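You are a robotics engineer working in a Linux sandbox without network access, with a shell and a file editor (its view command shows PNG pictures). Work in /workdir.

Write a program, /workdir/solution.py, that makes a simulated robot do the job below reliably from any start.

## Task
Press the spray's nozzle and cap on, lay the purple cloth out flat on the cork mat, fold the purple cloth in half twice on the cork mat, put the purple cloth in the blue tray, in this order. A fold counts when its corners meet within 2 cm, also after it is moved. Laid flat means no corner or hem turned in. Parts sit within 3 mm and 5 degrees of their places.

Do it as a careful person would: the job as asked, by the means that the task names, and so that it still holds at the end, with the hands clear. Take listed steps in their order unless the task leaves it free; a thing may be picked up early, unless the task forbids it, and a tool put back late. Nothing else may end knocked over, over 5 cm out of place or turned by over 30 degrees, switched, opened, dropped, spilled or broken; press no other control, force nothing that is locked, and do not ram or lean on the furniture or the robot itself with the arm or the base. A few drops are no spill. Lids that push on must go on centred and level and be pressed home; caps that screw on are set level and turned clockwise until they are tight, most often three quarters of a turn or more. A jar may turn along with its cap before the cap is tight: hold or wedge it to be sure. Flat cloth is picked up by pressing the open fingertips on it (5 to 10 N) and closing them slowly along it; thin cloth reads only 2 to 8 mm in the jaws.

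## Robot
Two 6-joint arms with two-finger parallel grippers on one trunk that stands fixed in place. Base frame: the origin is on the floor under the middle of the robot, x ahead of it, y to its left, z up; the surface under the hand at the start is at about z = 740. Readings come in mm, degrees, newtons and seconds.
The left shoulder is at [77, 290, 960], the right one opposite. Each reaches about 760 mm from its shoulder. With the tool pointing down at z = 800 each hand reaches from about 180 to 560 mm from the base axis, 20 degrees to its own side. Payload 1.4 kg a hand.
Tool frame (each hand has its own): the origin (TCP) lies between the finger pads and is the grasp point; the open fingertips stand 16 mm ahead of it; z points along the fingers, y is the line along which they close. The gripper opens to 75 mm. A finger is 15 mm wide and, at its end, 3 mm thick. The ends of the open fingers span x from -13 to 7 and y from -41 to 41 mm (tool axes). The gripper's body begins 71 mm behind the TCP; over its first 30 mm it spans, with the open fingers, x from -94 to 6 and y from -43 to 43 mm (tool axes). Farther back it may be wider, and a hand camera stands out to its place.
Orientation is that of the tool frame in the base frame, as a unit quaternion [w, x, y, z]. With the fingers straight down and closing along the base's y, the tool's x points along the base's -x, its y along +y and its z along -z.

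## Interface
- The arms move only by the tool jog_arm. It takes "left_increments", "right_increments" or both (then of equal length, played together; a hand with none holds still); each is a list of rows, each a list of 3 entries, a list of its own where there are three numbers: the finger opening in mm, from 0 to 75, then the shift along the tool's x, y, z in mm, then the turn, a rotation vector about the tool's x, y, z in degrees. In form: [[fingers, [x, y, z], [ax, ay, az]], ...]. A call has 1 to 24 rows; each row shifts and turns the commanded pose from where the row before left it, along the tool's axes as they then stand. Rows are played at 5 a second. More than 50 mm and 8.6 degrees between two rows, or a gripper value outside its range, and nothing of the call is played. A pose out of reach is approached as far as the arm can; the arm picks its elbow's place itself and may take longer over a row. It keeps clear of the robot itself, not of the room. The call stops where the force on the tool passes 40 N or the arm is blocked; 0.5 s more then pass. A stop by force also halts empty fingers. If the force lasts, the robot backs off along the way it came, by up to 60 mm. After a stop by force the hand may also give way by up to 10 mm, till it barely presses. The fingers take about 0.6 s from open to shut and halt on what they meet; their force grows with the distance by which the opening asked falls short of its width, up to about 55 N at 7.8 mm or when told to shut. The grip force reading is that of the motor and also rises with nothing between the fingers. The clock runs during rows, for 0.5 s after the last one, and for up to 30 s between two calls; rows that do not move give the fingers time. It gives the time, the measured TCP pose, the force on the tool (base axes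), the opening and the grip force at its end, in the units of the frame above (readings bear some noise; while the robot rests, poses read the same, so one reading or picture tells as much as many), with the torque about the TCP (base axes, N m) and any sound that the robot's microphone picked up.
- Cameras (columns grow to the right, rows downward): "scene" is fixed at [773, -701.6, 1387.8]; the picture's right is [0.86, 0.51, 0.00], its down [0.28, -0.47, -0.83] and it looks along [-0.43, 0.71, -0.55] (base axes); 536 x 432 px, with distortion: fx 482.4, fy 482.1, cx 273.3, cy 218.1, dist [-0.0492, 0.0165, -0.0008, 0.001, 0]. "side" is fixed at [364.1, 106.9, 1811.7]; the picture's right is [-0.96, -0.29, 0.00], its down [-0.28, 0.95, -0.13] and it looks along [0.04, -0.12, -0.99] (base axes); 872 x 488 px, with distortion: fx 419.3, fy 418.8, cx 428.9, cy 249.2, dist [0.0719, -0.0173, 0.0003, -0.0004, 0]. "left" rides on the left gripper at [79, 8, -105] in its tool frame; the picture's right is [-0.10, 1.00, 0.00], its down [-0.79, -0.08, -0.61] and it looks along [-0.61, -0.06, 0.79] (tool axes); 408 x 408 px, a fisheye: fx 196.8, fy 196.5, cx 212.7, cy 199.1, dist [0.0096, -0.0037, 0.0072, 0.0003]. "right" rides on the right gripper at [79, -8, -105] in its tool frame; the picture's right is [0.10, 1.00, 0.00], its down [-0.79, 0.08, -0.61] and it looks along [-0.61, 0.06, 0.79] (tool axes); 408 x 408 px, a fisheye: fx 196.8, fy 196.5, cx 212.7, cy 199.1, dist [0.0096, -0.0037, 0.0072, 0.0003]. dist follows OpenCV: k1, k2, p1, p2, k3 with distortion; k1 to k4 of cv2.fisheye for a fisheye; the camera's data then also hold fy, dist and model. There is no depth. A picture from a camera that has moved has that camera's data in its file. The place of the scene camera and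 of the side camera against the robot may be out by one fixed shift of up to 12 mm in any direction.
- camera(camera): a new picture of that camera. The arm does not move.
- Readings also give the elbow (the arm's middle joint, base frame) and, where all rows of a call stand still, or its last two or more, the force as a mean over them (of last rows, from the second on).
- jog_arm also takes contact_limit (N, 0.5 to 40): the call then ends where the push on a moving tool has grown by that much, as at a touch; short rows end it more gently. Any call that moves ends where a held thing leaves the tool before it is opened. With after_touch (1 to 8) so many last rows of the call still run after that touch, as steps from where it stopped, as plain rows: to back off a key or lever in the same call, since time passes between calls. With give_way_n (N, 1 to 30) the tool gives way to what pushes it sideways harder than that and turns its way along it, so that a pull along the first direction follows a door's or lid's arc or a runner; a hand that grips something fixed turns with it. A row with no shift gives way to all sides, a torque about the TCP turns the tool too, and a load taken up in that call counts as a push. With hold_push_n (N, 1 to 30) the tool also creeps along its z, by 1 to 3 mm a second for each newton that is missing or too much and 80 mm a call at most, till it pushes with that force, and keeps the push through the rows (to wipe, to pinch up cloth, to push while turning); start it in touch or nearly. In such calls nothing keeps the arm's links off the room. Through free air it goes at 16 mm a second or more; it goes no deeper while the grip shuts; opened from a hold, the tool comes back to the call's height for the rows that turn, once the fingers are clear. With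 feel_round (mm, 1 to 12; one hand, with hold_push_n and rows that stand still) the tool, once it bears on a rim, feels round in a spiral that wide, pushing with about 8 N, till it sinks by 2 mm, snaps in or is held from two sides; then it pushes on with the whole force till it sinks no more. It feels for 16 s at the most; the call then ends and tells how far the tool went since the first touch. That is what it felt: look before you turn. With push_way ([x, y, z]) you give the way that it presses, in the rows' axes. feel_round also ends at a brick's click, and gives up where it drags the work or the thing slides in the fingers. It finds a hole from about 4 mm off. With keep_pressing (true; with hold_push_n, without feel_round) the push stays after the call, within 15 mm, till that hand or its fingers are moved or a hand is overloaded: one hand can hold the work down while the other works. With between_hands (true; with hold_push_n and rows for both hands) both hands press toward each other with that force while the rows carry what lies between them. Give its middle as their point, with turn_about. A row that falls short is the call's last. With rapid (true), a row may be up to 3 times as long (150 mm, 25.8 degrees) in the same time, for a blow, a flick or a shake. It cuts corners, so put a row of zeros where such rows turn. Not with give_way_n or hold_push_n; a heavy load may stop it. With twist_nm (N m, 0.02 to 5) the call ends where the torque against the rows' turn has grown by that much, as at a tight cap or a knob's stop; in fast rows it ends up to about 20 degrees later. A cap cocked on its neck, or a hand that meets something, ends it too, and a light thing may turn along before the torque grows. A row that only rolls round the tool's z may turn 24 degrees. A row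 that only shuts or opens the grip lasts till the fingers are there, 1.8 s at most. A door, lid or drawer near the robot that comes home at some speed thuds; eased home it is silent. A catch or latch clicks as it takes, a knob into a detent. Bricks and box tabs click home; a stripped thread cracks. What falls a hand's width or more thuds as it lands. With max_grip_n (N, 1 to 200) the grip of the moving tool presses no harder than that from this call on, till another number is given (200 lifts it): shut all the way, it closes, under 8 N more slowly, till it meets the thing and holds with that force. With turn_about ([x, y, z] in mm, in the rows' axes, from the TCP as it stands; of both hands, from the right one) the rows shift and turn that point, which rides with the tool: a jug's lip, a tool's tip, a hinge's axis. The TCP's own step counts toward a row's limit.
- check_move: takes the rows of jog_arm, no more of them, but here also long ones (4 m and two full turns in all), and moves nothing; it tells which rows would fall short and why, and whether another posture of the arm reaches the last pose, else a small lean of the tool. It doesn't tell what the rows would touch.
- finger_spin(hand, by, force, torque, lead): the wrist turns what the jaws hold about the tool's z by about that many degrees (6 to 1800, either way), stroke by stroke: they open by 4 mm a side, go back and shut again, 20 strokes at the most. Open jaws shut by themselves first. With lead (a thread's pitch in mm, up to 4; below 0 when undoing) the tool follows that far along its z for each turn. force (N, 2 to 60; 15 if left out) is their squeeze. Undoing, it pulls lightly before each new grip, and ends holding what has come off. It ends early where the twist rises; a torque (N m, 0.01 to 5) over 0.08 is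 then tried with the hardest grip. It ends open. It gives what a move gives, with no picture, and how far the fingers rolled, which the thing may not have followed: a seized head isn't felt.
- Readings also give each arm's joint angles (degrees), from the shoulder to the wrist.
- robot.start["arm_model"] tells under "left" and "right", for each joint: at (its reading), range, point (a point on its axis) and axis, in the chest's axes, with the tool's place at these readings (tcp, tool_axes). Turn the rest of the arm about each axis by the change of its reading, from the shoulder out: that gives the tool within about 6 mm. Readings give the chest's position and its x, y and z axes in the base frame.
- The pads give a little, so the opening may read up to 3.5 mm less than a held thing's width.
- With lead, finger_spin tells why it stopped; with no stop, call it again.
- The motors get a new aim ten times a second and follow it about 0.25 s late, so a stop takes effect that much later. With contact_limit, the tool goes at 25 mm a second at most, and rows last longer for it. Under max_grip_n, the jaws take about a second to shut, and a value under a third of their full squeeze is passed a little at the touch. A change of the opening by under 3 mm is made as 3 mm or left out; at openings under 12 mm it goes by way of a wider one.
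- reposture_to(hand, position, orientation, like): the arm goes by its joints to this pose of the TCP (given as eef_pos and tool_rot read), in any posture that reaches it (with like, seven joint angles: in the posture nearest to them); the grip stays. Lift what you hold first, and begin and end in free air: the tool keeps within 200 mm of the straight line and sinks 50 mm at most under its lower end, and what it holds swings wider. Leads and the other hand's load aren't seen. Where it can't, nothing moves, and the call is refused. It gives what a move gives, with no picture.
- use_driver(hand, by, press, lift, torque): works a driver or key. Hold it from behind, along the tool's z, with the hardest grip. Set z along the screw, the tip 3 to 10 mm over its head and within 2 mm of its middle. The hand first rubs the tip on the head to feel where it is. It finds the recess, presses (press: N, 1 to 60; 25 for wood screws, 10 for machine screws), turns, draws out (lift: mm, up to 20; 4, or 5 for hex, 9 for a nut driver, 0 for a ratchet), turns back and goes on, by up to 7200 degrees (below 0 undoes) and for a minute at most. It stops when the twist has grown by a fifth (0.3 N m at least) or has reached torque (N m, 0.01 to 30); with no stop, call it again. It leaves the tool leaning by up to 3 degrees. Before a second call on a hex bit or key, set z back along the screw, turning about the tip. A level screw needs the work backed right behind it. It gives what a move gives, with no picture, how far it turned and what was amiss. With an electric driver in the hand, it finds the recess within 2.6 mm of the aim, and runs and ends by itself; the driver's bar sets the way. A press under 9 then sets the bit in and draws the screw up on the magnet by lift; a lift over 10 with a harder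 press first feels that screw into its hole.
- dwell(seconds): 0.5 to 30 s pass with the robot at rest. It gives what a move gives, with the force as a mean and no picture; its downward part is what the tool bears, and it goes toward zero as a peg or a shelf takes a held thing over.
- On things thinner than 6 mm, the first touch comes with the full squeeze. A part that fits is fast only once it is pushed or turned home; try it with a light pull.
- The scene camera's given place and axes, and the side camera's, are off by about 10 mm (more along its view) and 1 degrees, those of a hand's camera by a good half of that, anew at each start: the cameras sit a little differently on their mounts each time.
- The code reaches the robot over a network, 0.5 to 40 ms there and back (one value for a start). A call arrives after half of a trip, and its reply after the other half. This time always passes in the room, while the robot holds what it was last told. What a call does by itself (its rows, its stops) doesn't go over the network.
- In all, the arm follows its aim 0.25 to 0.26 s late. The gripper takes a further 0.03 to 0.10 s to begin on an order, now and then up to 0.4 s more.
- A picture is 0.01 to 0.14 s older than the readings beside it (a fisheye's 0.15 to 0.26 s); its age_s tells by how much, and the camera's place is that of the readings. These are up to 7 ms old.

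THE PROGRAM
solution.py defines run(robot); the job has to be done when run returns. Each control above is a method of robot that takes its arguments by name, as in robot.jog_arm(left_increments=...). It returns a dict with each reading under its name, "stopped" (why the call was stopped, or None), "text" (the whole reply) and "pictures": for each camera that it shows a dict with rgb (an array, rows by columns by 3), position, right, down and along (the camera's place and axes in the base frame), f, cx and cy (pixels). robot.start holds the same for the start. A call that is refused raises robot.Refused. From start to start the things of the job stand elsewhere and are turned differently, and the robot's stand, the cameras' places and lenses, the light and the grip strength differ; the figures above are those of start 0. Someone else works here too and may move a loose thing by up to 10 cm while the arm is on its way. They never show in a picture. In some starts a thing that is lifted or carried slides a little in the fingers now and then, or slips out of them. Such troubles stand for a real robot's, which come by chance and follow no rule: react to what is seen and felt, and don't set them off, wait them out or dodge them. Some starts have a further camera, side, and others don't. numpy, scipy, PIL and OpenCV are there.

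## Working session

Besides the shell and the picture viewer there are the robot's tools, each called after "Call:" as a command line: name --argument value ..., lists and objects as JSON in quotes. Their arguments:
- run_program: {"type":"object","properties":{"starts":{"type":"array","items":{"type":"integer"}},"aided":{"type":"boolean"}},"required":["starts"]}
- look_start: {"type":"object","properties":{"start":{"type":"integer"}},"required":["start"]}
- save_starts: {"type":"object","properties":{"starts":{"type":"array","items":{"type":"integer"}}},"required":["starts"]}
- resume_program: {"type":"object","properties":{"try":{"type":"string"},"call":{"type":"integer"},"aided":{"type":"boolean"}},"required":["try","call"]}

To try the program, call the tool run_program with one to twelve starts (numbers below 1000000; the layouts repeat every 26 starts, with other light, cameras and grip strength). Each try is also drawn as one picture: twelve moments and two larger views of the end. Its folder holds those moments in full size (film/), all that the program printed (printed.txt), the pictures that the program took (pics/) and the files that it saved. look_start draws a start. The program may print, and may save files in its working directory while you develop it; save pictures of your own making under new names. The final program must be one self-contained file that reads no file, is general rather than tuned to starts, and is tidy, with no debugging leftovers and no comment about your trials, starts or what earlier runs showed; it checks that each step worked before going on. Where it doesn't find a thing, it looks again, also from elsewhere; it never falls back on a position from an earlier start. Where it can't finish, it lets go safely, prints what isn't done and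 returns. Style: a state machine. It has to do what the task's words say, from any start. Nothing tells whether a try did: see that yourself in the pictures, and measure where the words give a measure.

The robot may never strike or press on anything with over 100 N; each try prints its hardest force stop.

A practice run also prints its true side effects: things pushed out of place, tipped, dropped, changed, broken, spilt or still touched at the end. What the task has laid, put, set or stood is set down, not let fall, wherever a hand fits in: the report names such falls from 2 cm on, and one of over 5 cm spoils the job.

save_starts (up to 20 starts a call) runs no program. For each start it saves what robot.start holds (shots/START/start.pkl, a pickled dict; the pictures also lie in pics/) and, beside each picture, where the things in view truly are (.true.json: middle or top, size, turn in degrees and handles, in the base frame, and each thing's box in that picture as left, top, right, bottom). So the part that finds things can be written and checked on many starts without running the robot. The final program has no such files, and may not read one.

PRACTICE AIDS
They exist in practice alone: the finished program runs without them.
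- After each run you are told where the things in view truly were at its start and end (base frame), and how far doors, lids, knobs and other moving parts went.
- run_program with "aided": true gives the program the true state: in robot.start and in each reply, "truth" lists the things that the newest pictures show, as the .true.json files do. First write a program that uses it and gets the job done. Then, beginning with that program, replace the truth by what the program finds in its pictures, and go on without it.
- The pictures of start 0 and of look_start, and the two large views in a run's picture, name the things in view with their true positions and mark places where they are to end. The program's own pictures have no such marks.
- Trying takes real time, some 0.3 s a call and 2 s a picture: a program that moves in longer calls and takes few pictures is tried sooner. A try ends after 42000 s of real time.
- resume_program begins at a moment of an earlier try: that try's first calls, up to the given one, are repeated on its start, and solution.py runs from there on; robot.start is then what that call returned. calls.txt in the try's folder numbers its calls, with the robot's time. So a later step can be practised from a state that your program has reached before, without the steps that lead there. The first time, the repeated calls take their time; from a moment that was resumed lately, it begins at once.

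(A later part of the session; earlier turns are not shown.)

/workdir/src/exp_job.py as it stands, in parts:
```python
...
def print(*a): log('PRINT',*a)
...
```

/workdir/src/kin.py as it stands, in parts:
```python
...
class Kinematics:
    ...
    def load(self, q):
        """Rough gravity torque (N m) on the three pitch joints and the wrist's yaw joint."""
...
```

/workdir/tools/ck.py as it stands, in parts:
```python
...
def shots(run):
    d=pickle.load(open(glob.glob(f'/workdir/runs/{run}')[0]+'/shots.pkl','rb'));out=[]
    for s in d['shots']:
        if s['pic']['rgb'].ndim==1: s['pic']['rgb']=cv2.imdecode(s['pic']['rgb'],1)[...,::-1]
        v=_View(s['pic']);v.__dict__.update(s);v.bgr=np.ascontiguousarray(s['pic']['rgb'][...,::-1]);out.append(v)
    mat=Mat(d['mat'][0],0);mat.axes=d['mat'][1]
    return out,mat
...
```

```bash
cd /workdir && cat src/exp_job.py src/exp_fold3.py; grep -n "PAR" src/exp_base.py src/dev.py
```

```text
def tw(n): return world(T(n)['centre'])
def st(tag,*names):
    if MATTRUE[0] is None: return
    log('   ',tag,[(n,tw(n).round(1).tolist(),T(n).get('yaw'),T(n).get('tilt')) for n in names if any(n in k for k in W[0].truth)])
def misalign(arm,held,bottle):
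    if MATTRUE[0] is None: return
    believed=arm.point+arm.axes@held.centre-bottle.centre; true=tw(held.name)-tw('bottle')+UP*13.5
    e=true-believed; a=unit(np.cross(arm.axes[:,1],UP))
    log('   MISALIGN ahead',round(e@a,1),'side',round(e@arm.axes[:,1],1),'z',round(e[2],1),yt(arm.axes))
def print(*a): log('PRINT',*a)
def experiment(w,rig,extra):
    G=globals()
    if rig is None: job=Job(w); w.rig=job.rig; name='calibrate'
    else: job,name=extra
    name=(rig and G.get('FORCE')) or name
    state=getattr(job,name); next_variant()
    if rig is not None and getattr(job,'bottle',None) is None and not job.loose: job.bottle=Bottle(tw('bottle')-UP*13.5)
    if not hasattr(job.rig,'tray'): job.rig.tray=None
    if rig is not None: job.recheck=job.look_at_cloth if job.rig.tray else job.locate_tray
    for a in job.rig.arms: a.__dict__.setdefault('empty',SHUT)
    if G.get('SHUTS') and rig is None:
        for i in range(99):
            try: os.mkdir(f'/tmp/var_{TAG}_s{i}'); G['SHUT']=SHUTS[i%len(SHUTS)]; log('SHUT',SHUT); break
            except FileExistsError: pass
    if not hasattr(job,'seen'):
        job.seen=survey(job.rig) if not job.loose and name not in('look_at_cloth','fold_second') else None
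    now=lambda: getattr(job.rig,'reply',{'t':0})['t']
    try:
        while state and state.__name__ not in STOP and now()<G.get('TMAX',400):
            log('STATE',state.__name__,now())
            try: state=state()
            except (Failed,w.Refused) as e:
                log('FAILED',e); state=None if G.get('NOREC') else job.recover
            if state and state.__name__=='find_parts' and G.get('NOSPRAY'):
                job.loose=[]; job.bottle=Bottle(tw('bottle')-UP*13.5); state=job.locate_tray
            if state and state.__name__=='finish' and G.get('LOOP'): log('DONE',now()); job.visits={}; state=job.start_over('again',job.open_square)
            if state and G.get('LOOP') and MATTRUE[0] is not None:
                if state.__name__=='take_end' and LAST.get('m1',0)>24: state=job.start_over('miss1',job.open_strip)
                if state.__name__=='stow_cloth' and LAST.get('m2',0)>36: state=job.start_over('miss2',job.open_square)
            if state and state.__name__ in CHECK: checkpoint(state.__name__,(job,state.__name__))
    except GiveUp as e: job.stand_down(e)
    log('END',now(),job.visits)

def at_corner(hold, e=None):
    if MATTRUE[0] is None: return ''
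    C = tc(); e = hold.corner if e is None else e
    d = np.column_stack([(C - e) @ hold.way, (C - e) @ hold.side, C[:, 2] - e[2]]); return ' '.join(f'{i}:{ints(d[i])}' for i in range(4) if norm(d[i]) < 80)
def ytl(A):
    L=np.degrees(np.arcsin(A[2,1])); return yt(A)+(int(round(L)),)
def lying(tag, holds, pic=True):
    if MATTRUE[0] is None: return log('   ',tag,*[ytl(a.axes) for a in holds])
    W[0].rig.look('scene').tag = tag
    for a in holds:
        if pic and globals().get('HANDS'): a.glimpse().tag = tag
    log('   ', tag, *[f'{a.side[0]} w{a.width} {ytl(a.axes)} ' + at_corner(h) for a, h in holds.items()])
def held(tag, holds):
    if MATTRUE[0] is None: return log('   ',tag,*[ytl(a.axes) for a in holds],round(gap(*[balls(a,*a.pose) for a in W[0].rig.arms])) if W[0] else '')
    W[0].rig.look('scene').tag = tag
    log('   ', tag, *[f'{a.side[0]} w{a.width} {ytl(a.axes)} ' + at_corner(h, tip_of(a.pose)) for a, h in holds.items()])
def both(tag, arm, hold, goal, wish):
    miss=int(angle_between(arm.axes,wish))
    if MATTRUE[0] is None: return log('   ',tag,ytl(arm.axes),miss)
    W[0].rig.look('scene').tag = tag
    log('   ', tag, f'w{arm.width}', miss, at_corner(hold, tip_of(arm.pose)), '|', at_corner(goal))

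def draw(what,*a):
    if not globals().get('DRAW'): return
    v={k:random.choice(o) for k,o in DRAW.get(what,{}).items()}
    if v: PAR.update(v); log('DRAW',what,v)
PAR.update(dips=(1.3,2.4),pushes=(7.,10.),far=430.,overs=(6.,-4.),in3=26.,g3=40.,lean3=0.,fall3=(20.,0.),h3=[22,26,32,42,52,58,58,58],prof3=((110.,58.),(58.,50.),(22.,30.),(0.,14.)),hx=11.,lean1=15.,pre=20.,depth1=21.,depth2=20.,fall2=(20.,30.),
  arc2=[[(20,65,.98,-5,5,-5),(45,90,.98,-20,10,-10)],[(70,75,.98,-35,15,-15),(90,58,.98,-45,20,-15)],[(110,50,.98,-45,25,-15)],[(130,46,.98,-35,30,-15)],[(150,42,.98,-22,35,-15)],[(168,32,.99,-8,40,-15),(180,14,1.,0,40,-15)]])
def stack(tag,arm):
    if MATTRUE[0] is None: return log('   ',tag,ytl(arm.axes))
    W[0].rig.look('scene').tag=tag; C=tc(); (a,b),(c,d)=LAST['prs']; C=C[[a,b,d,c]]
    log('   ',tag,f'w{arm.width}',ytl(arm.axes),'grip',ints(C[3]-tip_of(arm.pose)),'DAB-C',*[ints(p-C[3]) for p in C[:3]],'max',int(norm(C[:,None]-C).max()))

PAR.update(how3='stroke',more2=2.,fine=(20.,36.),overs=(6.,2.))
def closeups(q,tag):
    rig=W[0].rig
    if not globals().get('CLOSE') or tag=='look': return
    todo=[]
    if tag=='fold1' and q.sides.min()<175: todo=[(vec(1,1,0),45.,55.),(vec(1,-1,0),-45.,55.)]
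    if tag in('fold2','tray') and q.sides.max()<200: todo=[(vec(1,-1,0),b,e) for b,e in ((-45.,45.),(-100.,45.),(-70.,75.))]
    for d,b,e in todo:
        p=q.corners[(q.corners@d).argmax()]
        try: v=eye_on(rig,p-10*d,b,e)
        except Failed as x: v=None
        if v is None: log('   no closeup',b,e); continue
        v.tag='close_'+tag; v.mount=(q.corners,p); w=v.origin-p; log('   closeup',tag,int(heading(w)),int(np.degrees(np.arcsin(unit(w)[2]))),int(norm(w)))
    if todo:
        glide(rig,{a:home(a) for a in rig.arms}); v=rig.look('scene'); v.tag='far_'+tag; v.mount=(q.corners,p)
PAR.update(lean2=40.,sink1=6.)
def arcs(a,b,c): return [[(20,65,a,-5,5,-5),(45,90,a,-20,10,-10)],[(70,75,b,-35,15,-15),(90,58,b,-45,20,-15)],[(110,50,c,-45,25,-15)],[(130,46,c,-35,30,-15)],[(150,42,.98,-22,35,-15)],[(168,32,.99,-8,40,-15),(180,14,1.,0,40,-15)]]
PAR.update(dips=(1.3,1.6),pushes=(7.,20.),leads=(2.,3.),slack=(0.,8.,16.),arc2=arcs(.9,.92,.95))
PAR.update(fall1=(22.,(9.,5.),24.),fall2=(18.,(11.,8.),28.),fall3=(20.,(0.,5.)))
PAR.update(rakefrom=0.,depth0=21.,again=60.,fall0=(22.,(9.,5.),20.),out2=5.,overs=(6.,4.))
def eye_on(rig, point, bearing, elevation, distance=170.0):
    """A view of a point from as near as a hand's camera gets to a bearing and an elevation, or None."""
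    options = []
    for arm in rig.arms:
        mount = arm.model.camera_mount()[0]
        for turn, more, farther in ((0, 0, 0), (-15, 0, 0), (15, 0, 0), (0, 15, 0), (0, 0, 60), (-30, 0, 40), (30, 0, 40), (0, 15, 90)):
            way = along(bearing + turn) * np.cos(np.radians(elevation + more)) + UP * np.sin(np.radians(elevation + more))
            points, sight = point + way * (distance + farther) - POSTURES @ mount, -way @ POSTURES
            cost = strain(arm, points, POSTURES, (0.0, -30.0)) + abs(turn) + more + 0.3 * farther + 0.1 * np.abs(TILTS - 20.0)
            cost += 40.0 * np.abs(sight[:, 1]) + 1000.0 * ((sight[:, 0] < -0.45) | (sight[:, 0] > 0.2) | (sight[:, 2] < 0.7))
            options.append((cost.min(), arm, points[cost.argmin()], POSTURES[cost.argmin()]))
    cost, arm, *pose = min(options, key=lambda option: option[0])
    if cost > 1000.0:
        return None
    glide(rig, {each: pose if each is arm else home(each) for each in rig.arms}, {arm: [OPEN]})
    return arm.look()

def stack(tag,arm,wish=None):
    miss='' if wish is None else int(angle_between(arm.axes,wish))
    if MATTRUE[0] is None: return log('   ',tag,ytl(arm.axes),miss)
    W[0].rig.look('scene').tag=tag; C=tc(); (a,b),(c,d)=LAST['prs']; C=C[[a,b,d,c]]
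    R=rot(2,-45.-heading(C.mean(0)-tw('cloth')))
    log('   ',tag,f'w{arm.width}',ytl(arm.axes),miss,'turn',int(heading(C.mean(0)-tw('cloth'))+45),'DAB-C',*[ints(R@(p-C[3])) for p in C[:3]],'max',int(norm(C[:,None]-C).max()))
PAR.update(lead3=3.,fall3=(16.,(0.,5.)))

LYAW,LTILT=(g.ravel() for g in np.meshgrid(np.arange(-30.,31.,10.),np.arange(50.,76.,5.)))
def low_plan(rig, point, bearings, height=27.):
    options=[]
    for arm in rig.arms:
        if arm in holding(rig): continue
        mount=arm.model.camera_mount()[0]
        for bearing in bearings:
            for turn in (0,-12,12,-24,24):
                for distance,more in ((95.,0.),(130.,0.),(170.,8.),(210.,20.)):
                    axes=tool_axes(bearing+turn+LYAW,LTILT)
                    points=at_height(point,MAT_Z+height+more)-along(bearing+turn)*distance-axes@mount
                    cost=strain(arm,points,axes,(0.,60.,120.))+2*abs(turn)+0.3*distance+0.3*np.abs(LYAW)+1000.*(points[:,2]-lowest_tip(axes)<MAT_Z+32.)
                    options.append((cost.min(),arm,points[cost.argmin()],axes[cost.argmin()],bearing+turn,distance))
    return min(options,key=lambda o:o[0])
def low_view(rig, point, bearings):
    cost,arm,p,A,b,d=low_plan(rig,point,bearings)
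    log('   low',ints(bearings),round(cost),arm.side,yt(A),b,d)
    if cost>1000: return None
    glide(rig,{each:(p+UP*120.,A) if each is arm else home(each) for each in rig.arms if each not in holding(rig)},{arm:[OPEN]})
    arm.move(p+UP*12.,A,20.); settle(rig,{arm:(p,A)})
    v=arm.glimpse(); arm.move(p+UP*120.,A)
    return v
PAR.update(out1=8.,dip2=1.6,inset2=20.,overs=(2.5,8.),out2=1.)
def closeups(q,tag):
    if not globals().get('CLOSE') or tag!='fold2' or q.sides.max()>200: return
    p=q.corners[(q.corners@vec(1,-1,0)).argmax()]
    try: v=low_view(W[0].rig,p,(45.,))
    except Failed as x: v=None
    if v is not None: v.tag='low'; v.mount=(q.corners,p)
CORNER=[(-230,-215,24),(-150,-146,52),(-70,-70,52),(22,22,40),(12,80,30)]
ASIDE=[(-190,-260,24),(-60,-190,44),(0,-110,54),(12,-20,48),(10,80,30)]
PAR.update(track=CORNER,yaws=((-150.,20.,70.),(-60.,-20.,0.)),parts=(-130.,-10.),depth4=24.,less=(-8.,4.,16.,28.))
def nip(tag,arm,way):
    if MATTRUE[0] is None: return log('   ',tag,arm.width)
    W[0].rig.look('scene').tag=tag; C=tc(); (a,b),(c,d)=LAST['prs']; C=C[[a,b,d,c]]
    if globals().get('HANDS'): arm.glimpse().tag=tag
    log('   ',tag,f'w{arm.width}',round(arm.force[2]),'DABC',*[ints(rot(2,-heading(way))@(p-at_height(tip_of(arm.pose),743))) for p in C],'max',int(norm(C[:,None]-C).max()),int(norm((C[:,None]-C)[...,:2]).max()))
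PAR.update(out1=(3.,7.),overs=(14.,16.),tilt5=10.,past=6.,push5=3.,yaws=((-200.,-20.,70.),(-60.,-22.,0.)),track=[(-230,-215,24),(-150,-146,52),(-70,-70,52),(24,22,40),(22,78,30)])
ARC=dict(slow=arcs(.9,.92,.95),fast=[sum(arcs(.9,.92,.95)[:5],[]),arcs(.9,.92,.95)[5]])
def draw(what,*a):
    if not globals().get('DRAW'): return
    v={k:random.choice(o) for k,o in DRAW.get(what,{}).items()}
    if v: PAR.update(v); log('DRAW',what,v)
    if 'arc' in v: PAR['arc2']=ARC[v['arc']]
TRACK=dict(kink=[(-230,-215,24),(-150,-146,52),(-70,-70,52),(24,22,40),(22,78,30)],line=[(-185,-228,26),(-128,-140,52),(-60,-38,52),(-10,35,42),(22,78,30)])
PAR.update(out1=(-4.,14.),overs=(7.,4.),depth2=22.,inset2=18.,arc2=ARC['fast'],track=TRACK['line'])
_draw=draw
def draw(what,*a):
    _draw(what)
    if what=='stow' and 'tr' in PAR: PAR['track']=TRACK[PAR['tr']]
    if 'sw1' in PAR: PAR['fall1']=(22.,(9.,5.),PAR['sw1'])
    if 'sw2' in PAR: PAR['fall2']=(18.,(11.,8.),PAR['sw2'])
src/exp_base.py:46:PAR=dict(want1=0.,want2=0.,g3=0.,short=170.,long=30.,quarter=180.,skew=0.,taut=0,ease=-3.)
src/exp_base.py:49:PAR.update(BASE)
src/exp_base.py:54:        PAR.update(BASE)
src/exp_base.py:57:            PAR['prof']=PROFS[v['p']]
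src/exp_base.py:60:    PAR.update(v); log('DRAW',what,v)
src/exp_base.py:86:        PAR.update(v); log('VARIANT',v); return
```

```bash
cd /workdir && python3 tools/line.py 117_ | cut -c1-420; ls runs | grep ^117; ls runs/117_start12 | head
```

```text
117/4 !_not_where_it_was_seen !_standing_on_the_bench !_standing_on_the_bench !_standing_on_the_bench !_standing_on_the_bench !_standing_on_the_bench !_standing_on_the_bench !_standing_on_the_bench !_standing_on_the_bench
117/8 !_not_where_it_was_seen 30 F 45 R !_(it_left_the_fingers) 46 p< 52 p> 54 p< 91 R> 98 R< 98 |807s M1[-14,7,-1][-9,0,-8] M2:19 T20 F 44 R< 59 R> 98 |1058s !_now_the_measured_one) 44 R< 80 R> 96 |1200s M1[-11,10,1][3,-5,-6]
117/12 30 F 36 R> 85 R< 83 R> 86 R< 84 R> 80 F 53 R> 85 R< 88 R !_(it_left_the_fingers) 39 p< 54 R> 79 R< 93 R> 94 R< 96 R> 94 R<
117/14 26 F 32 R< 48 R> 84 R< 99 |516s M1[-15,9,0][-20,0,-4] M2:30 T26 F 34 R> 33 p< 64 R< 96 |847s M1[-2,9,1][12,-4,-11] M2:27 T30 F 22 R< 64 R !_(it_left_the_fingers) 48 p< 47 p>
117/15 29 F 28 R !_now_the_measured_one) 32 p< 43 R> 73 R< 95 R> 97 |652s M1[-31,14,0][8,15,-6] p> 86 R< 98 |802s M1[-12,13,5][-3,7,-6] M2:60 F 34 R> 90 R !_did_not_get_the_cloth 91 R> 94 R< 95 |1143s M1[-17,13,-9][-29,7,-3] p> 54 R<
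117/16 29 F 24 R< 41 R> 94 |442s M1[6,9,-13][4,4,0] !not_get_over_the_cloth M1[6,9,-13][4,4,0] !not_get_over_the_cloth M1[6,9,-13][4,4,0] !not_get_over_the_cloth M1[6,9,-13][4,4,0] !not_get_over_the_cloth M1[6,9,-13][4,4,0] !not_get_over_the_cloth M1[6,9,-13][4,4,0] !not_get_over_the_cloth M1[6,9,-13][4,4,0] !not_get_over_the_cloth M1[6,9,-13][4,4,0] !not_get_over_the_cloth M1[6,9,-13][4,4,0] !not_get_over_the_cloth 
117/18 !_not_where_it_was_seen 29 F 32 R< 51 R> 97 |487s M1[16,7,-5][18,-19,-40] p> 44 R< 71 R> 98 R< 99 |756s M1[-9,8,5][-2,5,-5] M2:23 T17 DONE F 34 R< 39 R< 61 R< 96 p> 98 |1167s M1[-2,19,-12][-4,7,-22] M2:48 F
117/20 29 F 38 R> 46 R< 82 R> 82 R< 86 R> 81 R< 83 F 34 R< 49 R> 88 R< 96 R> 96 |899s M1[11,9,-11][34,2,-6] p> 84 R< 99 |1057s M1[49,29,-7][-30,12,9] p> 91 R< 97 |1203s M1[-42,18,5][4,2,-10] p>
117/21 31 F 25 R !_not_where_it_was_seen 25 p< 36 R> 95 R !_now_the_measured_one) 44 p< 55 R> 94 |719s M1[0,1,-10][16,4,-14] M2:40 F 34 R> 94 R< 96 |944s M1[-23,23,0][-20,5,-1] p> 90 R< 96 |1094s M1[-28,14,-4][-5,-8,-11] p> 51 R< 98 |1247s
117/22 28 F 35 R< 43 R> 63 p> 90 R< 85 R> 94 |650s M1[-12,22,-7][-13,7,-12] p> 97 |748s M1[0,2,-4][9,12,1] p> 55 R> 97 |901s M1[0,17,-11][-2,-2,-11] p> 95 |997s M1[4,-4,3][4,9,0] p> 51 R< 88 R> 96 |1208s M1[-3,6,-5][12,1,-20]
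117/23 26 F 31 R< 45 R> 59 R< 97 |546s M1[-32,29,0][-16,6,-2] p> 55 R< 96 R> 99 |746s M1[-17,23,-2][7,13,-6] p> 98 |843s M1[22,20,-12][52,0,1] p> 82 R< 99 |1004s M1[4,2,-2][-4,4,-1] M2:18 T18 DONE F 35 R< 50 R>
117/25 !ped_out_of_the_fingers 25 F 32 R> 36 p< 29 p> 61 R< 92 R> 92 R< 96 |718s M1[-6,11,-5][16,-4,-21] p> 54 R> 98 |862s M1[-20,1,-11][-17,-1,-3] M2:232 F 37 R< 61 R> 97 |1085s M1[-14,11,7][15,4,-10] M2:23 T19 F 20 R<
117_start12
117_start14
117_start15
117_start16
117_start18
117_start20
117_start21
117_start22
117_start23
117_start25
117_start4
117_start8
calls.pkl
calls.txt
ck_371.1.pkl
dev.txt
film
film.png
pics
printed.txt
shots.pkl
solution.py
```

```bash
cd /workdir && cat src/dev.py | cut -c1-220; sed -n 1,87p src/exp_base.py | cut -c1-260
```

```text
import time,types,pickle,os,io,builtins,traceback
np.set_printoptions(precision=1,suppress=True,linewidth=160)
_log=open('dev.txt','w')
NCALL=[0];CALLS=[]
def log(*a):
    builtins.print(f'[{NCALL[0]}]',*[np.round(x,2) if isinstance(x,float) else x for x in a],file=_log,flush=True)
class Wrap:
    def __init__(s,robot): s.r=robot;s.start=robot.start;s.Refused=robot.Refused;s.truth={};s.note(robot.start);s.pics=[];s.rig=None
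    def note(s,r):
        for t in r.get('truth') or []:
            if 'centre' in t or t['name'] not in s.truth: s.truth[t['name']]=t
    def __getattr__(s,n):
        def f(**k):
            r=getattr(s.r,n)(**k);NCALL[0]+=1;s.note(r)
            if n!='camera': CALLS.append((NCALL[0],n,k,{a:b for a,b in r.items() if a not in('pictures','truth','text')}))
            if r.get('stopped'): log('STOP',n,r['stopped'])
            for l in r.get('text','').split('\n'):
                if l and not l.startswith(('t:','left_','right_','chest','left joints','right joints','stopped in row','stops so far','hardest press')) and n!='camera': log('TEXT',l[:300])
            return r
        return f
SHOTS=[]
_View=View
class View(_View):
    def __init__(s,p):
        super().__init__(p); s.pic=p; s.n=NCALL[0]; s.tag=''
        w=W[0]
        if w is not None:
            s.truth=dict(w.truth)
            if w.rig is not None and w.rig.mat is not None: s.arms={a.side:(a.pose,a.width,a.q,a.model.camera_mount()) for a in w.rig.arms}
        SHOTS.append(s)
        if len(SHOTS)>12: SHOTS[-12]=types.SimpleNamespace(**{k:v for k,v in SHOTS[-12].__dict__.items() if k!='image' and (k!='pic' or SHOTS[-12].tag or globals().get('ALLSHOTS'))})
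W=[None]
def dump():
    rig=W[0].rig
    for s in SHOTS:
        if hasattr(s,'pic') and s.pic['rgb'].ndim==3:
            s.pic=dict(s.pic,rgb=cv2.imencode('.png' if s.fisheye and not s.tag.startswith(('corner','survey_look')) else '.jpg',np.ascontiguousarray(s.pic['rgb'][...,::-1]))[1].ravel())
    pickle.dump(({a:b for a,b in W[0].start.items() if a not in('pictures','truth','text')},CALLS),open('calls.pkl','wb'))
    pickle.dump(dict(mat=(rig.mat.centre,rig.mat.axes) if rig and rig.mat else None,shots=[{k:v for k,v in s.__dict__.items() if k in('pic','n','tag','truth','arms','origin','axes','mount')} for s in SHOTS if s.tag or gl
def T(name):
    return [t for n,t in W[0].truth.items() if name in n][0]
def world(p):
    m=W[0].rig.mat
    return m.centre+(np.array(p,float)-MATTRUE[0])@m.axes.T
MATTRUE=[None]
class _P(pickle.Pickler):
    def persistent_id(s,o): return 'robot' if o is W[0] else None
    def reducer_override(s,o):
        if isinstance(o,type) and globals().get(o.__name__) is o and o.__name__ in MINE: return _cls,(o.__name__,)
        return NotImplemented
def _cls(n): return globals()[n]
def _enc(o,seen):
    if o is W[0]: return ('@robot',)
    if isinstance(o,type): return ('@cls',o.__name__)
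    if type(o).__name__ in MINE:
        if id(o) in seen: return ('@ref',id(o))
        seen.add(id(o)); return ('@obj',type(o).__name__,id(o),_enc({k:v for k,v in o.__dict__.items() if k not in('reply','pic','truth','seen','arms0','recheck')},seen))
    if isinstance(o,dict): return ('@dict',[(_enc(k,seen),_enc(v,seen)) for k,v in o.items()])
    if isinstance(o,list): return [_enc(v,seen) for v in o]
    if isinstance(o,tuple): return ('@tup',[_enc(v,seen) for v in o])
    return o
def _dec(o,seen):
    if isinstance(o,list): return [_dec(v,seen) for v in o]
    if isinstance(o,tuple):
        if o[0]=='@robot': return W[0]
        if o[0]=='@cls': return globals()[o[1]]
        if o[0]=='@ref': return seen[o[1]]
        if o[0]=='@tup': return tuple(_dec(v,seen) for v in o[1])
        if o[0]=='@dict': return {_dec(k,seen):_dec(v,seen) for k,v in o[1]}
        x=seen[o[2]]=object.__new__(globals()[o[1]]);x.__dict__.update(_dec(o[3],seen));return x
    return o
class _Mine:
    def __contains__(s,n): return isinstance(globals().get(n),type) and getattr(globals()[n],'__module__','')==Rig.__module__ and n!='Wrap'
MINE=_Mine()
def checkpoint(name,extra=None):
    rig=W[0].rig
    rig.left.play([None])
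    W[0].truth['@last']={k:v for k,v in LAST.items() if k in('prs','before')}
    pickle.dump((_enc((rig,extra),set()),NCALL[0],MATTRUE[0],W[0].truth),open(f'ck_{rig.reply["t"]:.1f}.pkl','wb'))
    log('CHECKPOINT',name,'t',rig.reply['t'],'call',NCALL[0])
def begin(robot):
    W[0]=w=Wrap(robot)
    if robot.start['t']>0:
        import glob
        fs=sorted(glob.glob(f'/workdir/runs/*/ck_{robot.start["t"]:.1f}.pkl'))
        for f in fs[::-1]:
            st,NCALL[0],MATTRUE[0],tr=pickle.load(open(f,'rb'))
            rig,extra=_dec(st,{})
            if norm(rig.right.kin.forward(rig.right.q)[0]-robot.start['right_eef_pos'])<1.5: break
        else: raise SystemExit('no checkpoint '+str(fs))
        w.truth={**tr,**w.truth};LAST.update(tr.get('@last',{}));w.rig=rig;[a.resync(False) for a in rig.arms];rig.reply=robot.start
        return rig,extra
    if 'cork mat' in w.truth: MATTRUE[0]=np.array(w.truth['cork mat']['top'])
    return None,None
def run(robot):
    rig,extra=begin(robot)
    try: experiment(W[0],rig,extra)
    except Exception:
        log(traceback.format_exc()); builtins.print('EXC',traceback.format_exc()[-100:])
    finally: dump()
import random
def tc(): return np.array([world(c) for c in T('cloth')['own_corners']])
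def yt(A): return int(heading(-A[:,0])),int(round(np.degrees(np.arcsin(-A[2,0]))))
def spy(tag):
    if MATTRUE[0] is None or not globals().get('SPY'): return
    W[0].rig.look('scene').tag=tag; log('   spy',tag,[(int(norm(tc()-tip_of(a.pose)).argmin()),ints(min(tc()-tip_of(a.pose),key=norm)),a.width) for a in W[0].rig.arms],ints(tc()))
LAST={}
import random
def LEAN():
    LAST['lean']=random.choice(globals().get('LEANS',[0.,25.])); return LAST['lean']
def before():
    if MATTRUE[0] is not None: LAST['before']=tc()
def px(plan,p): return tuple(np.int32(np.array(plan.xy.shape[:2])-1-(np.asarray(p)[:2]-plan.low))[::-1].tolist())
def save_top():
    im=LAST['im']; plan=LAST['plan']; c=LAST['c']
    u,v=px(plan,c); u=int(np.clip(u,240,im.shape[1]-240)); v=int(np.clip(v,220,im.shape[0]-220))
    out=im[v-220:v+220,u-240:u+240].copy()
    cv2.putText(out,LAST['text'],(5,432),0,.7,(0,255,255),2); cv2.imwrite(LAST['file'],out)
def mark(tips,unlike,holds=None):
    for p in tips.values(): cv2.circle(LAST['im'],px(LAST['plan'],p),9,(0,255,0),2)
    LAST['text']+=f' u{unlike:.0f}'+' R'*bool(holds); save_top()
    if MATTRUE[0] is not None: log('   choose'+'R'*bool(holds),round(unlike),[(int(norm(tc()-p).argmin()),int(norm(tc()-p).min())) for p in tips.values()])
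def show(o,q,tag):
    plan=o.plan; view=o.views[0]
    im=np.clip(plan.of(view,view.image,745)[::-1,::-1,::-1]*190,0,255).astype(np.uint8).copy()
    for p in o.points[::4]: cv2.circle(im,px(plan,p),0,(0,255,255),-1)
    for k in o.corners: cv2.putText(im,str(int(k.angle)),px(plan,k.point-k.inward*16),0,.55,(255,255,255),1)
    text=f'{tag} a{o.area:.2f}'
    log('   QUAD',tag,'area',round(o.area,3),'sides',q.sides,'gaps',q.gaps,'wob',round(q.wobble,1))
    if MATTRUE[0] is not None:
        C=tc(); t=T('cloth'); text+=f" o{t['lies_open']}"
        for i,p in enumerate(C):
            cv2.circle(im,px(plan,p),4,(0,0,255),-1);cv2.putText(im,f'{i}:{int(p[2]-743)}',px(plan,p+[-16,0,0]),0,.55,(0,0,255),1)
        log('   TRUE',tag,t['lies_open'],'top',t['top_z'],'sides',norm(C-np.roll(C,-1,0)).round(),'z',(C[:,2]-743).round())
        if tag=='fold1' and 'before' in LAST:
            B=LAST['before']; far=np.argsort(-B[:,0]); prs=[(i,min(far[2:],key=lambda j:abs(B[j,1]-B[i,1]))) for i in sorted(far[:2],key=lambda i:-B[i,1])]
            LAST['m1']=max(norm(C[i]-C[j]) for i,j in prs); LAST['prs']=prs; log('   MISS1',ints(prs),[ints(C[i]-C[j]) for i,j in prs])
            text+=' m'+str([int(norm(C[i]-C[j])) for i,j in prs])
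        if tag in('fold2','tray') and 'prs' in LAST:
            (a,b),(c,d)=LAST['prs']; m=int(norm(C[:,None]-C).max())
            log('   MISS2',tag,'max',m,'first',[ints(C[i]-C[j]) for i,j in LAST['prs']],'second',[ints(C[i]-C[j]) for i,j in ((c,a),(d,b))])
            text+=f' m{m}'; LAST['m2']=m
    LAST.update(im=im,plan=plan,text=text,c=o.centre,file=f'top_{NCALL[0]:04d}.png'); save_top()
    for v in o.views: v.tag='survey_'+tag
    closeups(q,tag)
PAR=dict(want1=0.,want2=0.,g3=0.,short=170.,long=30.,quarter=180.,skew=0.,taut=0,ease=-3.)
PROFS=dict(old=[(35.,30.),(0.,14.)],high=[(24.,75.),(7.,32.),(0.,12.)])
BASE=dict(jaws='t',jw=.3,depth=26.,open=44.,prof=PROFS['high'],ease=-3.)
PAR.update(BASE)
def draw(what,good=True):
    c=random.choice; v={}
    if not globals().get('DRAW'): return
    if what=='spread':
        PAR.update(BASE)
        if good:
            v=dict(c([dict(jaws='t',depth=26.,open=44.),dict(jaws='t',depth=20.,open=36.),dict(jaws='y',depth=24.,open=38.,jw=1.),dict(jaws='r',depth=26.,open=40.,jw=1.)]),p=c(['old','high','high']),ease=c([-8.,-3.]))
            PAR['prof']=PROFS[v['p']]
    if what=='fold1': v=dict(taut=c([0,-3.]),ease=-3.,want1=c([0.,4.]))
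    if what=='fold2': v=dict(skew=c([0.,8.,16.]),want2=4.)
    PAR.update(v); log('DRAW',what,v)
def ints(a): return str(np.round(a).astype(int).tolist()).replace(' ','')
def truehalves(arm,way):
    if MATTRUE[0] is None: return ''
    d=tc()-tip_of(arm.pose); return ints(d@way)+ints(d@np.cross(way,UP))
def rel(tag,arms,way,wish):
    if MATTRUE[0] is None or not globals().get('SPY'): return
    v=W[0].rig.look('scene'); v.tag=tag; d=tc()-at_height(np.mean([tip_of(a.pose) for a in arms],0),743)
    log('   ',tag,int(angle_between(arms[0].axes,wish)),'along',ints(d@way),'out',ints(d@np.cross(way,UP)),'z',ints(d[:,2]),'w',[a.width for a in arms])
def closeup(arm,point,yaw,tag):
    pts=at_height(point,787.)+45*np.stack([np.cos(np.radians(YAWS)),np.sin(np.radians(YAWS)),0*YAWS],-1)
    cost=np.abs(wrap(YAWS-yaw))+2*np.abs(TILTS-20)+strain(arm,pts,POSTURES,(0.,60.)); k=cost.argmin()
    if cost[k]>1000: return log('   no closeup')
    other=[a for a in arm.rig.arms if a is not arm][0]
    glide(arm.rig,{arm:(pts[k]+UP*70,POSTURES[k]),other:home(other)}); arm.move(pts[k],POSTURES[k]); v=arm.look(); v.tag='close_'+tag; arm.shift(UP*70)
def closeups(q,tag):
    rig=W[0].rig
    if not globals().get('CLOSE'): return
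    if tag=='fold1' and q.sides.min()<175:
        closeup(rig.left,q.corners[(q.corners@vec(1,1,0)).argmax()],-120,tag); closeup(rig.right,q.corners[(q.corners@vec(1,-1,0)).argmax()],120,tag)
    if tag=='fold2' and q.sides.max()<190:
        closeup(rig.right,q.corners[(q.corners@vec(1,-1,0)).argmax()],120,tag)
def next_variant():
    for i,v in enumerate(globals().get('VARIANTS',[])):
        try: os.mkdir(f'/tmp/var_{TAG}_{i}')
        except FileExistsError: continue
        PAR.update(v); log('VARIANT',v); return
def tag(v,t): v.tag=t
```

```bash
cd /workdir && grep -n "push\b\|STATE\|FAILED\|pushed\|touched\|MISALIGN\|close \|RESULT\|TEXT\|STOP" runs/117_start4/dev.txt | head -80 | cut -c1-200 | tail -50
```

```text
58:[116] STATE find_parts 128.3
62:[126] STATE inspect_part 137.9
67:[132] STATE turn_part 147.4
69:[135]       close cap [ 585.  -290.7  753. ] 1.0 True
70:[138]       close cap [ 586.4 -291.   753. ] 1.0 True
71:[141]       close cap [ 587.3 -291.6  753. ] 0.99 True
95:[173] STATE inspect_part 191.6
99:[179] STATE turn_part 198.9
101:[182]       close cap [ 393.2 -153.1  756. ] 1.0 True
102:[185]       close cap [ 393.4 -153.1  756.7] 1.0 False
103:[188]       close cap [ 393.8 -153.1  756.2] 0.9 False
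125:[218] STATE inspect_part 242.2
130:[224] STATE take_part 250.5
132:[227]       close cap [ 393.  -153.5  761. ] 0.94 True
133:[230]       close cap [ 393.2 -154.1  761. ] 1.0 True
134:[233]       close cap [ 392.9 -153.8  761. ] 1.0 True
149:[250] STATE push_part 275.3
150:[250]    push (79, 15) 0.37
151:[252] TEXT right hand out of reach, approached as far as the arm can: row 6 (row 6: joint 4 at its end (1 is at the shoulder); short by 9.0 mm and 3.0 degrees)
152:[254]       close bottle [ 514.8 -256.6  783.5] 0.0 True
153:[257]       close bottle [ 504.1 -256.7  783.5] 0.0 True
154:[260]       close bottle [ 503.6 -260.2  783.5] 0.0 True
155:[260] FAILED the bottle is not where it was seen
156:[260] STATE recover 283.8
157:[261] TEXT right hand out of reach, approached as far as the arm can: row 3 (row 3: joint 4 at its end (1 is at the shoulder); short by 14.0 mm and 1.0 degrees)
158:[261] STATE find_parts 285.0
164:[277] FAILED the bottle is not to be seen standing on the bench
165:[277] STATE recover 302.2
166:[277] STATE find_parts 302.2
172:[293] FAILED the bottle is not to be seen standing on the bench
173:[293] STATE recover 318.6
174:[293] STATE find_parts 318.6
180:[309] FAILED the bottle is not to be seen standing on the bench
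181:[309] STATE recover 334.9
182:[309] STATE find_parts 334.9
188:[325] FAILED the bottle is not to be seen standing on the bench
189:[325] STATE recover 351.1
190:[325] STATE find_parts 351.1
196:[341] FAILED the bottle is not to be seen standing on the bench
197:[341] STATE recover 367.2
198:[341] STATE find_parts 367.2
204:[357] FAILED the bottle is not to be seen standing on the bench
205:[357] STATE recover 383.4
206:[357] STATE find_parts 383.4
212:[373] FAILED the bottle is not to be seen standing on the bench
213:[373] STATE recover 399.6
214:[373] STATE find_parts 399.6
220:[389] FAILED the bottle is not to be seen standing on the bench
221:[389] STATE recover 415.6
222:[389] STATE find_parts 415.6
```

```bash
cd /workdir && cat > tools/when.py <<'EOF'
import pickle,sys,numpy as np
d=pickle.load(open(f'runs/{sys.argv[1]}/shots.pkl','rb')); last=None
for s in d['shots']:
    t=[v for k,v in s.get('truth',{}).items() if sys.argv[2] in k]
    if not t or 'centre' not in t[0]: continue
    c=np.array(t[0]['centre'])
    if last is None or np.abs(c-last[1]).max()>1.5: print(last and last[0],'->',s['n'],s['tag'],c,t[0].get('yaw'),t[0].get('tilt'))
    last=(s['n'],c)
EOF
python3 tools/when.py 117_start12 bottle | head; grep -n "STATE\|FAILED\|TEXT\|STOP" runs/117_start12/dev.txt | sed -n 18,50p | cut -c1-200
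```

```text
None -> 348 survey_look [ 421. -288.  797.] 58.0 0
661 -> 684 survey_look [ 447. -210.  764.] 164.0 87
766 -> 772 taken [ 462. -216.  763.] 157.0 87
181:[297] STATE push_part 329.4
207:[326] TEXT heard: snap
211:[328] STATE check_part 362.9
215:[335] STATE locate_tray 371.1
217:[340] STATE look_at_cloth 374.3
220:[350] STATE fetch_cloth 382.5
222:[357] STOP jog_arm stopped in row 15 (left hand): the held thing left the tool; the commanded pose is now the measured one
224:[362] STATE look_at_cloth 419.6
227:[367] STATE spread_cloth 424.1
239:[397] STATE look_at_cloth 473.4
242:[402] STATE spread_cloth 477.7
254:[429] STATE look_at_cloth 524.2
257:[434] STATE spread_cloth 528.5
269:[465] STATE look_at_cloth 577.9
272:[470] STATE spread_cloth 582.2
284:[498] STATE look_at_cloth 629.8
287:[503] STATE spread_cloth 634.0
303:[546] STATE look_at_cloth 699.1
306:[551] STATE fetch_cloth 703.4
309:[562] STATE look_at_cloth 729.1
312:[567] STATE spread_cloth 733.6
324:[599] STATE look_at_cloth 785.1
327:[604] STATE spread_cloth 789.4
334:[615] STOP jog_arm stopped in row 1 (right hand): the held thing left the tool; the commanded pose is now the measured one
344:[644] STATE look_at_cloth 850.3
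347:[649] STATE spread_cloth 855.1
355:[667] STOP jog_arm stopped in row 3 (left hand): the held thing left the tool; the commanded pose is now the measured one
357:[675] FAILED the cloth was not carried all the way (it left the fingers)
358:[675] STATE recover 892.5
359:[681] STATE look_at_cloth 908.6
362:[686] STATE spread_cloth 912.9
371:[714] STATE look_at_cloth 968.0
374:[719] STATE spread_cloth 972.0
```

```bash
cd /workdir && sed -n 345,361p runs/117_start12/dev.txt | cut -c1-220; cat tools/seq.py | head -30; ls runs/117_start12/pics | awk -F_ '$1>=655 && $1<=690' | tr '\n' ' '; cat > tools/calls.py <<'EOF'
import pickle,sys,numpy as np
st,calls=pickle.load(open(f'runs/{sys.argv[1]}/calls.pkl','rb'))
for n,name,k,r in calls:
    if int(sys.argv[2])<=n<=int(sys.argv[3]):
        print(n,r['t'],{a[0]:len(b) if isinstance(b,list) else b for a,b in k.items()},*[(s[0],np.round(r[s+'_eef_pos']).astype(int).tolist(),np.round(np.delete(r[s+'_joint angles'],2)).astype(int).tolist(),r[s+'_grip_width'],np.round(r[s+'_ft_force']).astype(int).tolist()) for s in ('left','right') if s+'_increments' in k],(r.get('stopped') or '')[:70],r.get('heard') or '')
EOF
python3 tools/calls.py 117_start12 655 683 | cut -c1-260;  python3 tools/calls.py 117_start4 246 262 | cut -c1-260
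```

```text
[649]    QUAD look area 0.88 sides [277.1 296.8 280.  266.8] gaps [ 0.2  0.7 13.5 29.1] wob 22.0
[649]    TRUE look 0.88 top 763.0 sides [246. 257. 283. 279.] z [20.  1.  3.  1.]
[649] STATE spread_cloth 855.1
[649]    chooseR 13 [(2, 14), (3, 19)]
[653]    hover left (3, 15) 0.0
[655]    hover right (0, 28) 0.0
[655]    corner [0,-2] 2:[1,3,3]
[655]    corner [-6,2] 3:[2,2,1]
[659]    rake [('l', 21.0, (3, 15), '[0,-2,1]', 2.0, 3), ('r', 21.0, (0, 28), '[2,-1,1]', 2.2, 1)]
[661]     taken l w2.0 (3, 15, -2) 2:[-4,-10,-2] r w2.2 (-1, 28, 2) 3:[0,-10,0]
[667] STOP jog_arm stopped in row 3 (left hand): the held thing left the tool; the commanded pose is now the measured one
[674]    tension 1.1 335 335
[675] FAILED the cloth was not carried all the way (it left the fingers)
[675] STATE recover 892.5
[681] STATE look_at_cloth 908.6
[686]    QUAD look area 0.42 sides [214.6 388.7  44.3 281.4] gaps [ 8.  25.2 14.9  3.3] wob 23.0
[686]    TRUE look 0.39 top 796.0 sides [116. 124. 240. 262.] z [15. 20.  3. 20.]
# usage: seq.py RUN cols width [tags regex] : tagged scene pictures (cropped about the cloth) and top views, in call order
exec(open('/workdir/tools/ck.py').read())
import re
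S,mat=shots(sys.argv[1]); out=[]
for v in S:
    if v.tag and re.search(sys.argv[4] if len(sys.argv)>4 else '.',v.tag):
        if v.fisheye: out.append((v.n,cv2.resize(v.bgr[70:330,80:340],None,fx=2,fy=2,interpolation=cv2.INTER_CUBIC),v.tag)); continue
        m=purple(v.image)>.5; b=blobs(m,100)
        if not b: continue
        ys,xs=np.nonzero(b[0]); u,w=int(xs.mean()),int(ys.mean()); h=85
        im=cv2.copyMakeBorder(v.bgr,h,h,h,h,0)[w:w+2*h,u:u+2*h]; out.append((v.n,cv2.resize(im,None,fx=3,fy=3,interpolation=cv2.INTER_CUBIC),v.tag))
for f in glob.glob(glob.glob('runs/'+sys.argv[1])[0]+'/top_*.png'): out.append((int(f[-8:-4]),cv2.imread(f)[:,20:460],''))
out.sort(key=lambda o:o[0]); out=eval('out'+os.environ.get('SEL',''))
mont([o[1] for o in out],'view/a.png',int(sys.argv[2]),int(sys.argv[3]),[f'{o[0]} {o[2]}' for o in out])
658_scene.json 658_scene.png 663_right.json 663_right.png 669_scene.json 669_scene.png 680_scene.json 680_scene.png 684_scene.json 684_scene.png 689_left.json 689_left.png 656 864.2 {'l': 5, 'r': 5} ('l', [560, 160, 777], [16, 62, 56, 47, 94, 16], 31.0, [0, 0, 1]) ('r', [597, -113, 779], [20, 62, 59, 32, 98, 18], 31.2, [0, 0, 0])  
657 865.2 {'l': 2, 'r': 2} ('l', [559, 159, 774], [16, 62, 56, 46, 93, 16], 31.0, [1, 0, 0]) ('r', [596, -110, 775], [20, 62, 60, 30, 97, 18], 31.2, [0, -1, 1])  
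658 866.2 {'l': 2, 'r': 2} ('l', [558, 158, 772], [16, 62, 57, 46, 93, 16], 31.0, [0, 0, 0]) ('r', [597, -110, 776], [20, 62, 60, 30, 97, 18], 31.2, [-1, 0, 0])  
659 870.3 {'l': 18, 'r': 18, 'm': 200.0} ('l', [558, 142, 761], [17, 65, 53, 47, 94, 18], 2.0, [-3, 1, 3]) ('r', [598, -92, 764], [22, 65, 56, 31, 98, 19], 2.2, [-2, -1, 1])  
660 871.1 {'l': 1, 'r': 1} ('l', [559, 142, 771], [17, 65, 52, 48, 94, 18], 2.0, [0, 0, 0]) ('r', [600, -92, 774], [22, 65, 54, 33, 98, 19], 2.2, [0, -1, 0])  
662 875.5 {'l': 13, 'r': 13} ('l', [483, 100, 1078], [28, 29, 49, 70, 102, 16], 2.0, [-1, 0, -1]) ('r', [477, -135, 1078], [25, 20, 64, 62, 107, 29], 2.2, [2, 0, 0])  
663 876.6 {'l': 3, 'r': 3} ('l', [481, 106, 1078], [28, 28, 50, 70, 103, 16], 2.0, [3, -1, 2]) ('r', [477, -139, 1079], [25, 19, 64, 62, 107, 29], 2.2, [2, 1, 0])  
664 877.8 {'l': 3, 'r': 3} ('l', [479, 111, 1077], [27, 27, 51, 70, 103, 15], 2.0, [2, -2, 1]) ('r', [478, -143, 1079], [24, 18, 65, 62, 107, 29], 2.2, [0, 1, 1])  
665 878.9 {'l': 3, 'r': 3} ('l', [481, 116, 1078], [27, 27, 52, 69, 103, 15], 2.0, [2, -2, 1]) ('r', [478, -146, 1080], [24, 18, 66, 61, 107, 28], 2.2, [2, 2, 1])  
666 880.0 {'l': 3, 'r': 3} ('l', [481, 118, 1078], [26, 26, 53, 68, 102, 14], 2.0, [2, -2, 1]) ('r', [478, -148, 1080], [23, 18, 66, 61, 106, 28], 2.2, [2, 1, 0])  
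667 881.0 {'l': 3, 'r': 3} ('l', [480, 123, 1078], [26, 26, 54, 68, 102, 14], 0.0, [3, -3, 2]) ('r', [479, -153, 1080], [23, 17, 67, 61, 106, 28], 2.2, [1, 1, 0]) stopped in row 3 (left hand): the held thing left the tool; the comman 
668 882.1 {'l': 3, 'r': 3} ('l', [480, 127, 1076], [25, 25, 55, 68, 102, 14], 0.0, [2, -1, 2]) ('r', [478, -157, 1078], [22, 17, 67, 61, 106, 27], 2.2, [1, 0, 2])  
669 883.2 {'l': 3, 'r': 3} ('l', [479, 131, 1076], [25, 25, 55, 68, 102, 13], 0.0, [2, -1, 1]) ('r', [478, -162, 1078], [22, 17, 68, 61, 106, 27], 2.2, [2, 1, 1])  
670 884.3 {'l': 3, 'r': 3} ('l', [479, 136, 1075], [24, 24, 56, 68, 102, 13], 0.0, [1, -1, 1]) ('r', [477, -166, 1077], [21, 16, 68, 60, 105, 26], 2.2, [2, 1, 1])  
671 885.5 {'l': 3, 'r': 3} ('l', [479, 139, 1076], [24, 24, 57, 67, 101, 12], 0.0, [2, -1, 1]) ('r', [477, -170, 1077], [20, 16, 69, 60, 105, 26], 2.2, [2, 0, 0])  
672 886.6 {'l': 3, 'r': 3} ('l', [479, 144, 1076], [23, 23, 58, 67, 101, 12], 0.0, [0, -1, -1]) ('r', [477, -174, 1076], [20, 15, 70, 60, 104, 25], 2.2, [1, 1, 1])  
673 887.7 {'l': 3, 'r': 3} ('l', [479, 148, 1075], [23, 22, 59, 67, 101, 12], 0.0, [0, -1, -1]) ('r', [476, -178, 1077], [19, 15, 70, 60, 104, 25], 2.2, [2, 1, 1])  
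674 888.8 {'l': 3, 'r': 3} ('l', [478, 151, 1076], [22, 22, 59, 66, 100, 11], 0.0, [1, -2, 1]) ('r', [477, -181, 1077], [19, 15, 70, 59, 104, 24], 2.2, [3, 1, 1])  
675 892.5 {'l': 11, 'r': 11} ('l', [230, 147, 1072], [36, -16, 97, 79, 90, 28], 0.0, [0, 0, 0]) ('r', [224, -178, 1078], [44, -23, 100, 82, 110, 48], 2.2, [1, 0, 0])  
676 893.8 {'l': 4} ('l', [284, 236, 1027], [14, -3, 96, 82, 91, 13], 75.0, [-1, 0, -1])  
677 899.5 {'r': 24} ('r', [452, -160, 969], [20, 29, 70, 67, 83, -26], 2.2, [0, 0, 0])  
678 902.8 {'r': 14} ('r', [443, 111, 782], [49, 68, 45, 45, 97, 0], 2.2, [0, 0, 0])  
679 904.3 {'r': 4} ('r', [446, 111, 778], [49, 68, 46, 43, 97, 0], 40.0, [2, 1, 0])  
680 906.4 {'r': 6} ('r', [447, 111, 846], [49, 65, 37, 55, 97, 0], 40.0, [-1, -1, -1])  
681 908.6 {'r': 7} ('r', [433, 94, 932], [49, 64, 19, 75, 97, 0], 40.0, [0, 0, 1])  
682 911.0 {'l': 9, 'r': 9} ('l', [393, 128, 1007], [28, 13, 84, 62, 91, 1], 75.0, [-2, 1, -1]) ('r', [395, -170, 1010], [21, 9, 88, 61, 89, -4], 75.0, [1, 1, 1])  
683 911.9 {'l': 2} ('l', [394, 128, 1007], [28, 13, 84, 62, 91, 0], 75.0, [-2, 1, 0])  
247 272.9 {'r': 4, 'm': 30.0} ('r', [398, -174, 774], [21, 34, 110, 25, 90, -6], 25.0, [0, 0, 2])  
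248 273.8 {'r': 2} ('r', [398, -174, 774], [21, 34, 110, 25, 90, -6], 25.0, [-1, 0, 3])  
250 275.3 {'r': 4} ('r', [401, -174, 830], [21, 27, 106, 36, 90, -6], 25.0, [0, 1, -1])  
251 276.9 {'r': 5} ('r', [404, -172, 920], [21, 20, 93, 55, 90, -6], 25.0, [0, 0, -1])  
252 278.6 {'r': 8} ('r', [494, -246, 970], [9, 44, 46, 87, 82, -54], 25.0, [-3, 0, -2])  
253 279.6 {'r': 2} ('r', [492, -245, 970], [9, 44, 46, 87, 82, -55], 25.0, [-2, 0, 0])  
255 281.0 {'r': 4} ('r', [509, -279, 935], [4, 48, 46, 87, 78, -77], 25.0, [-3, 0, -2])  
256 281.9 {'r': 2} ('r', [510, -278, 935], [4, 48, 46, 87, 77, -78], 25.0, [-2, 0, 0])  
258 282.9 {'r': 2} ('r', [506, -278, 902], [4, 47, 54, 81, 77, -78], 25.0, [3, 0, 0])  
259 283.8 {'r': 2} ('r', [508, -278, 902], [4, 47, 55, 80, 77, -78], 25.0, [3, 1, 1])  
261 285.0 {'r': 3} ('r', [509, -277, 934], [4, 48, 47, 87, 77, -78], 25.0, [-3, 0, -1])  
```

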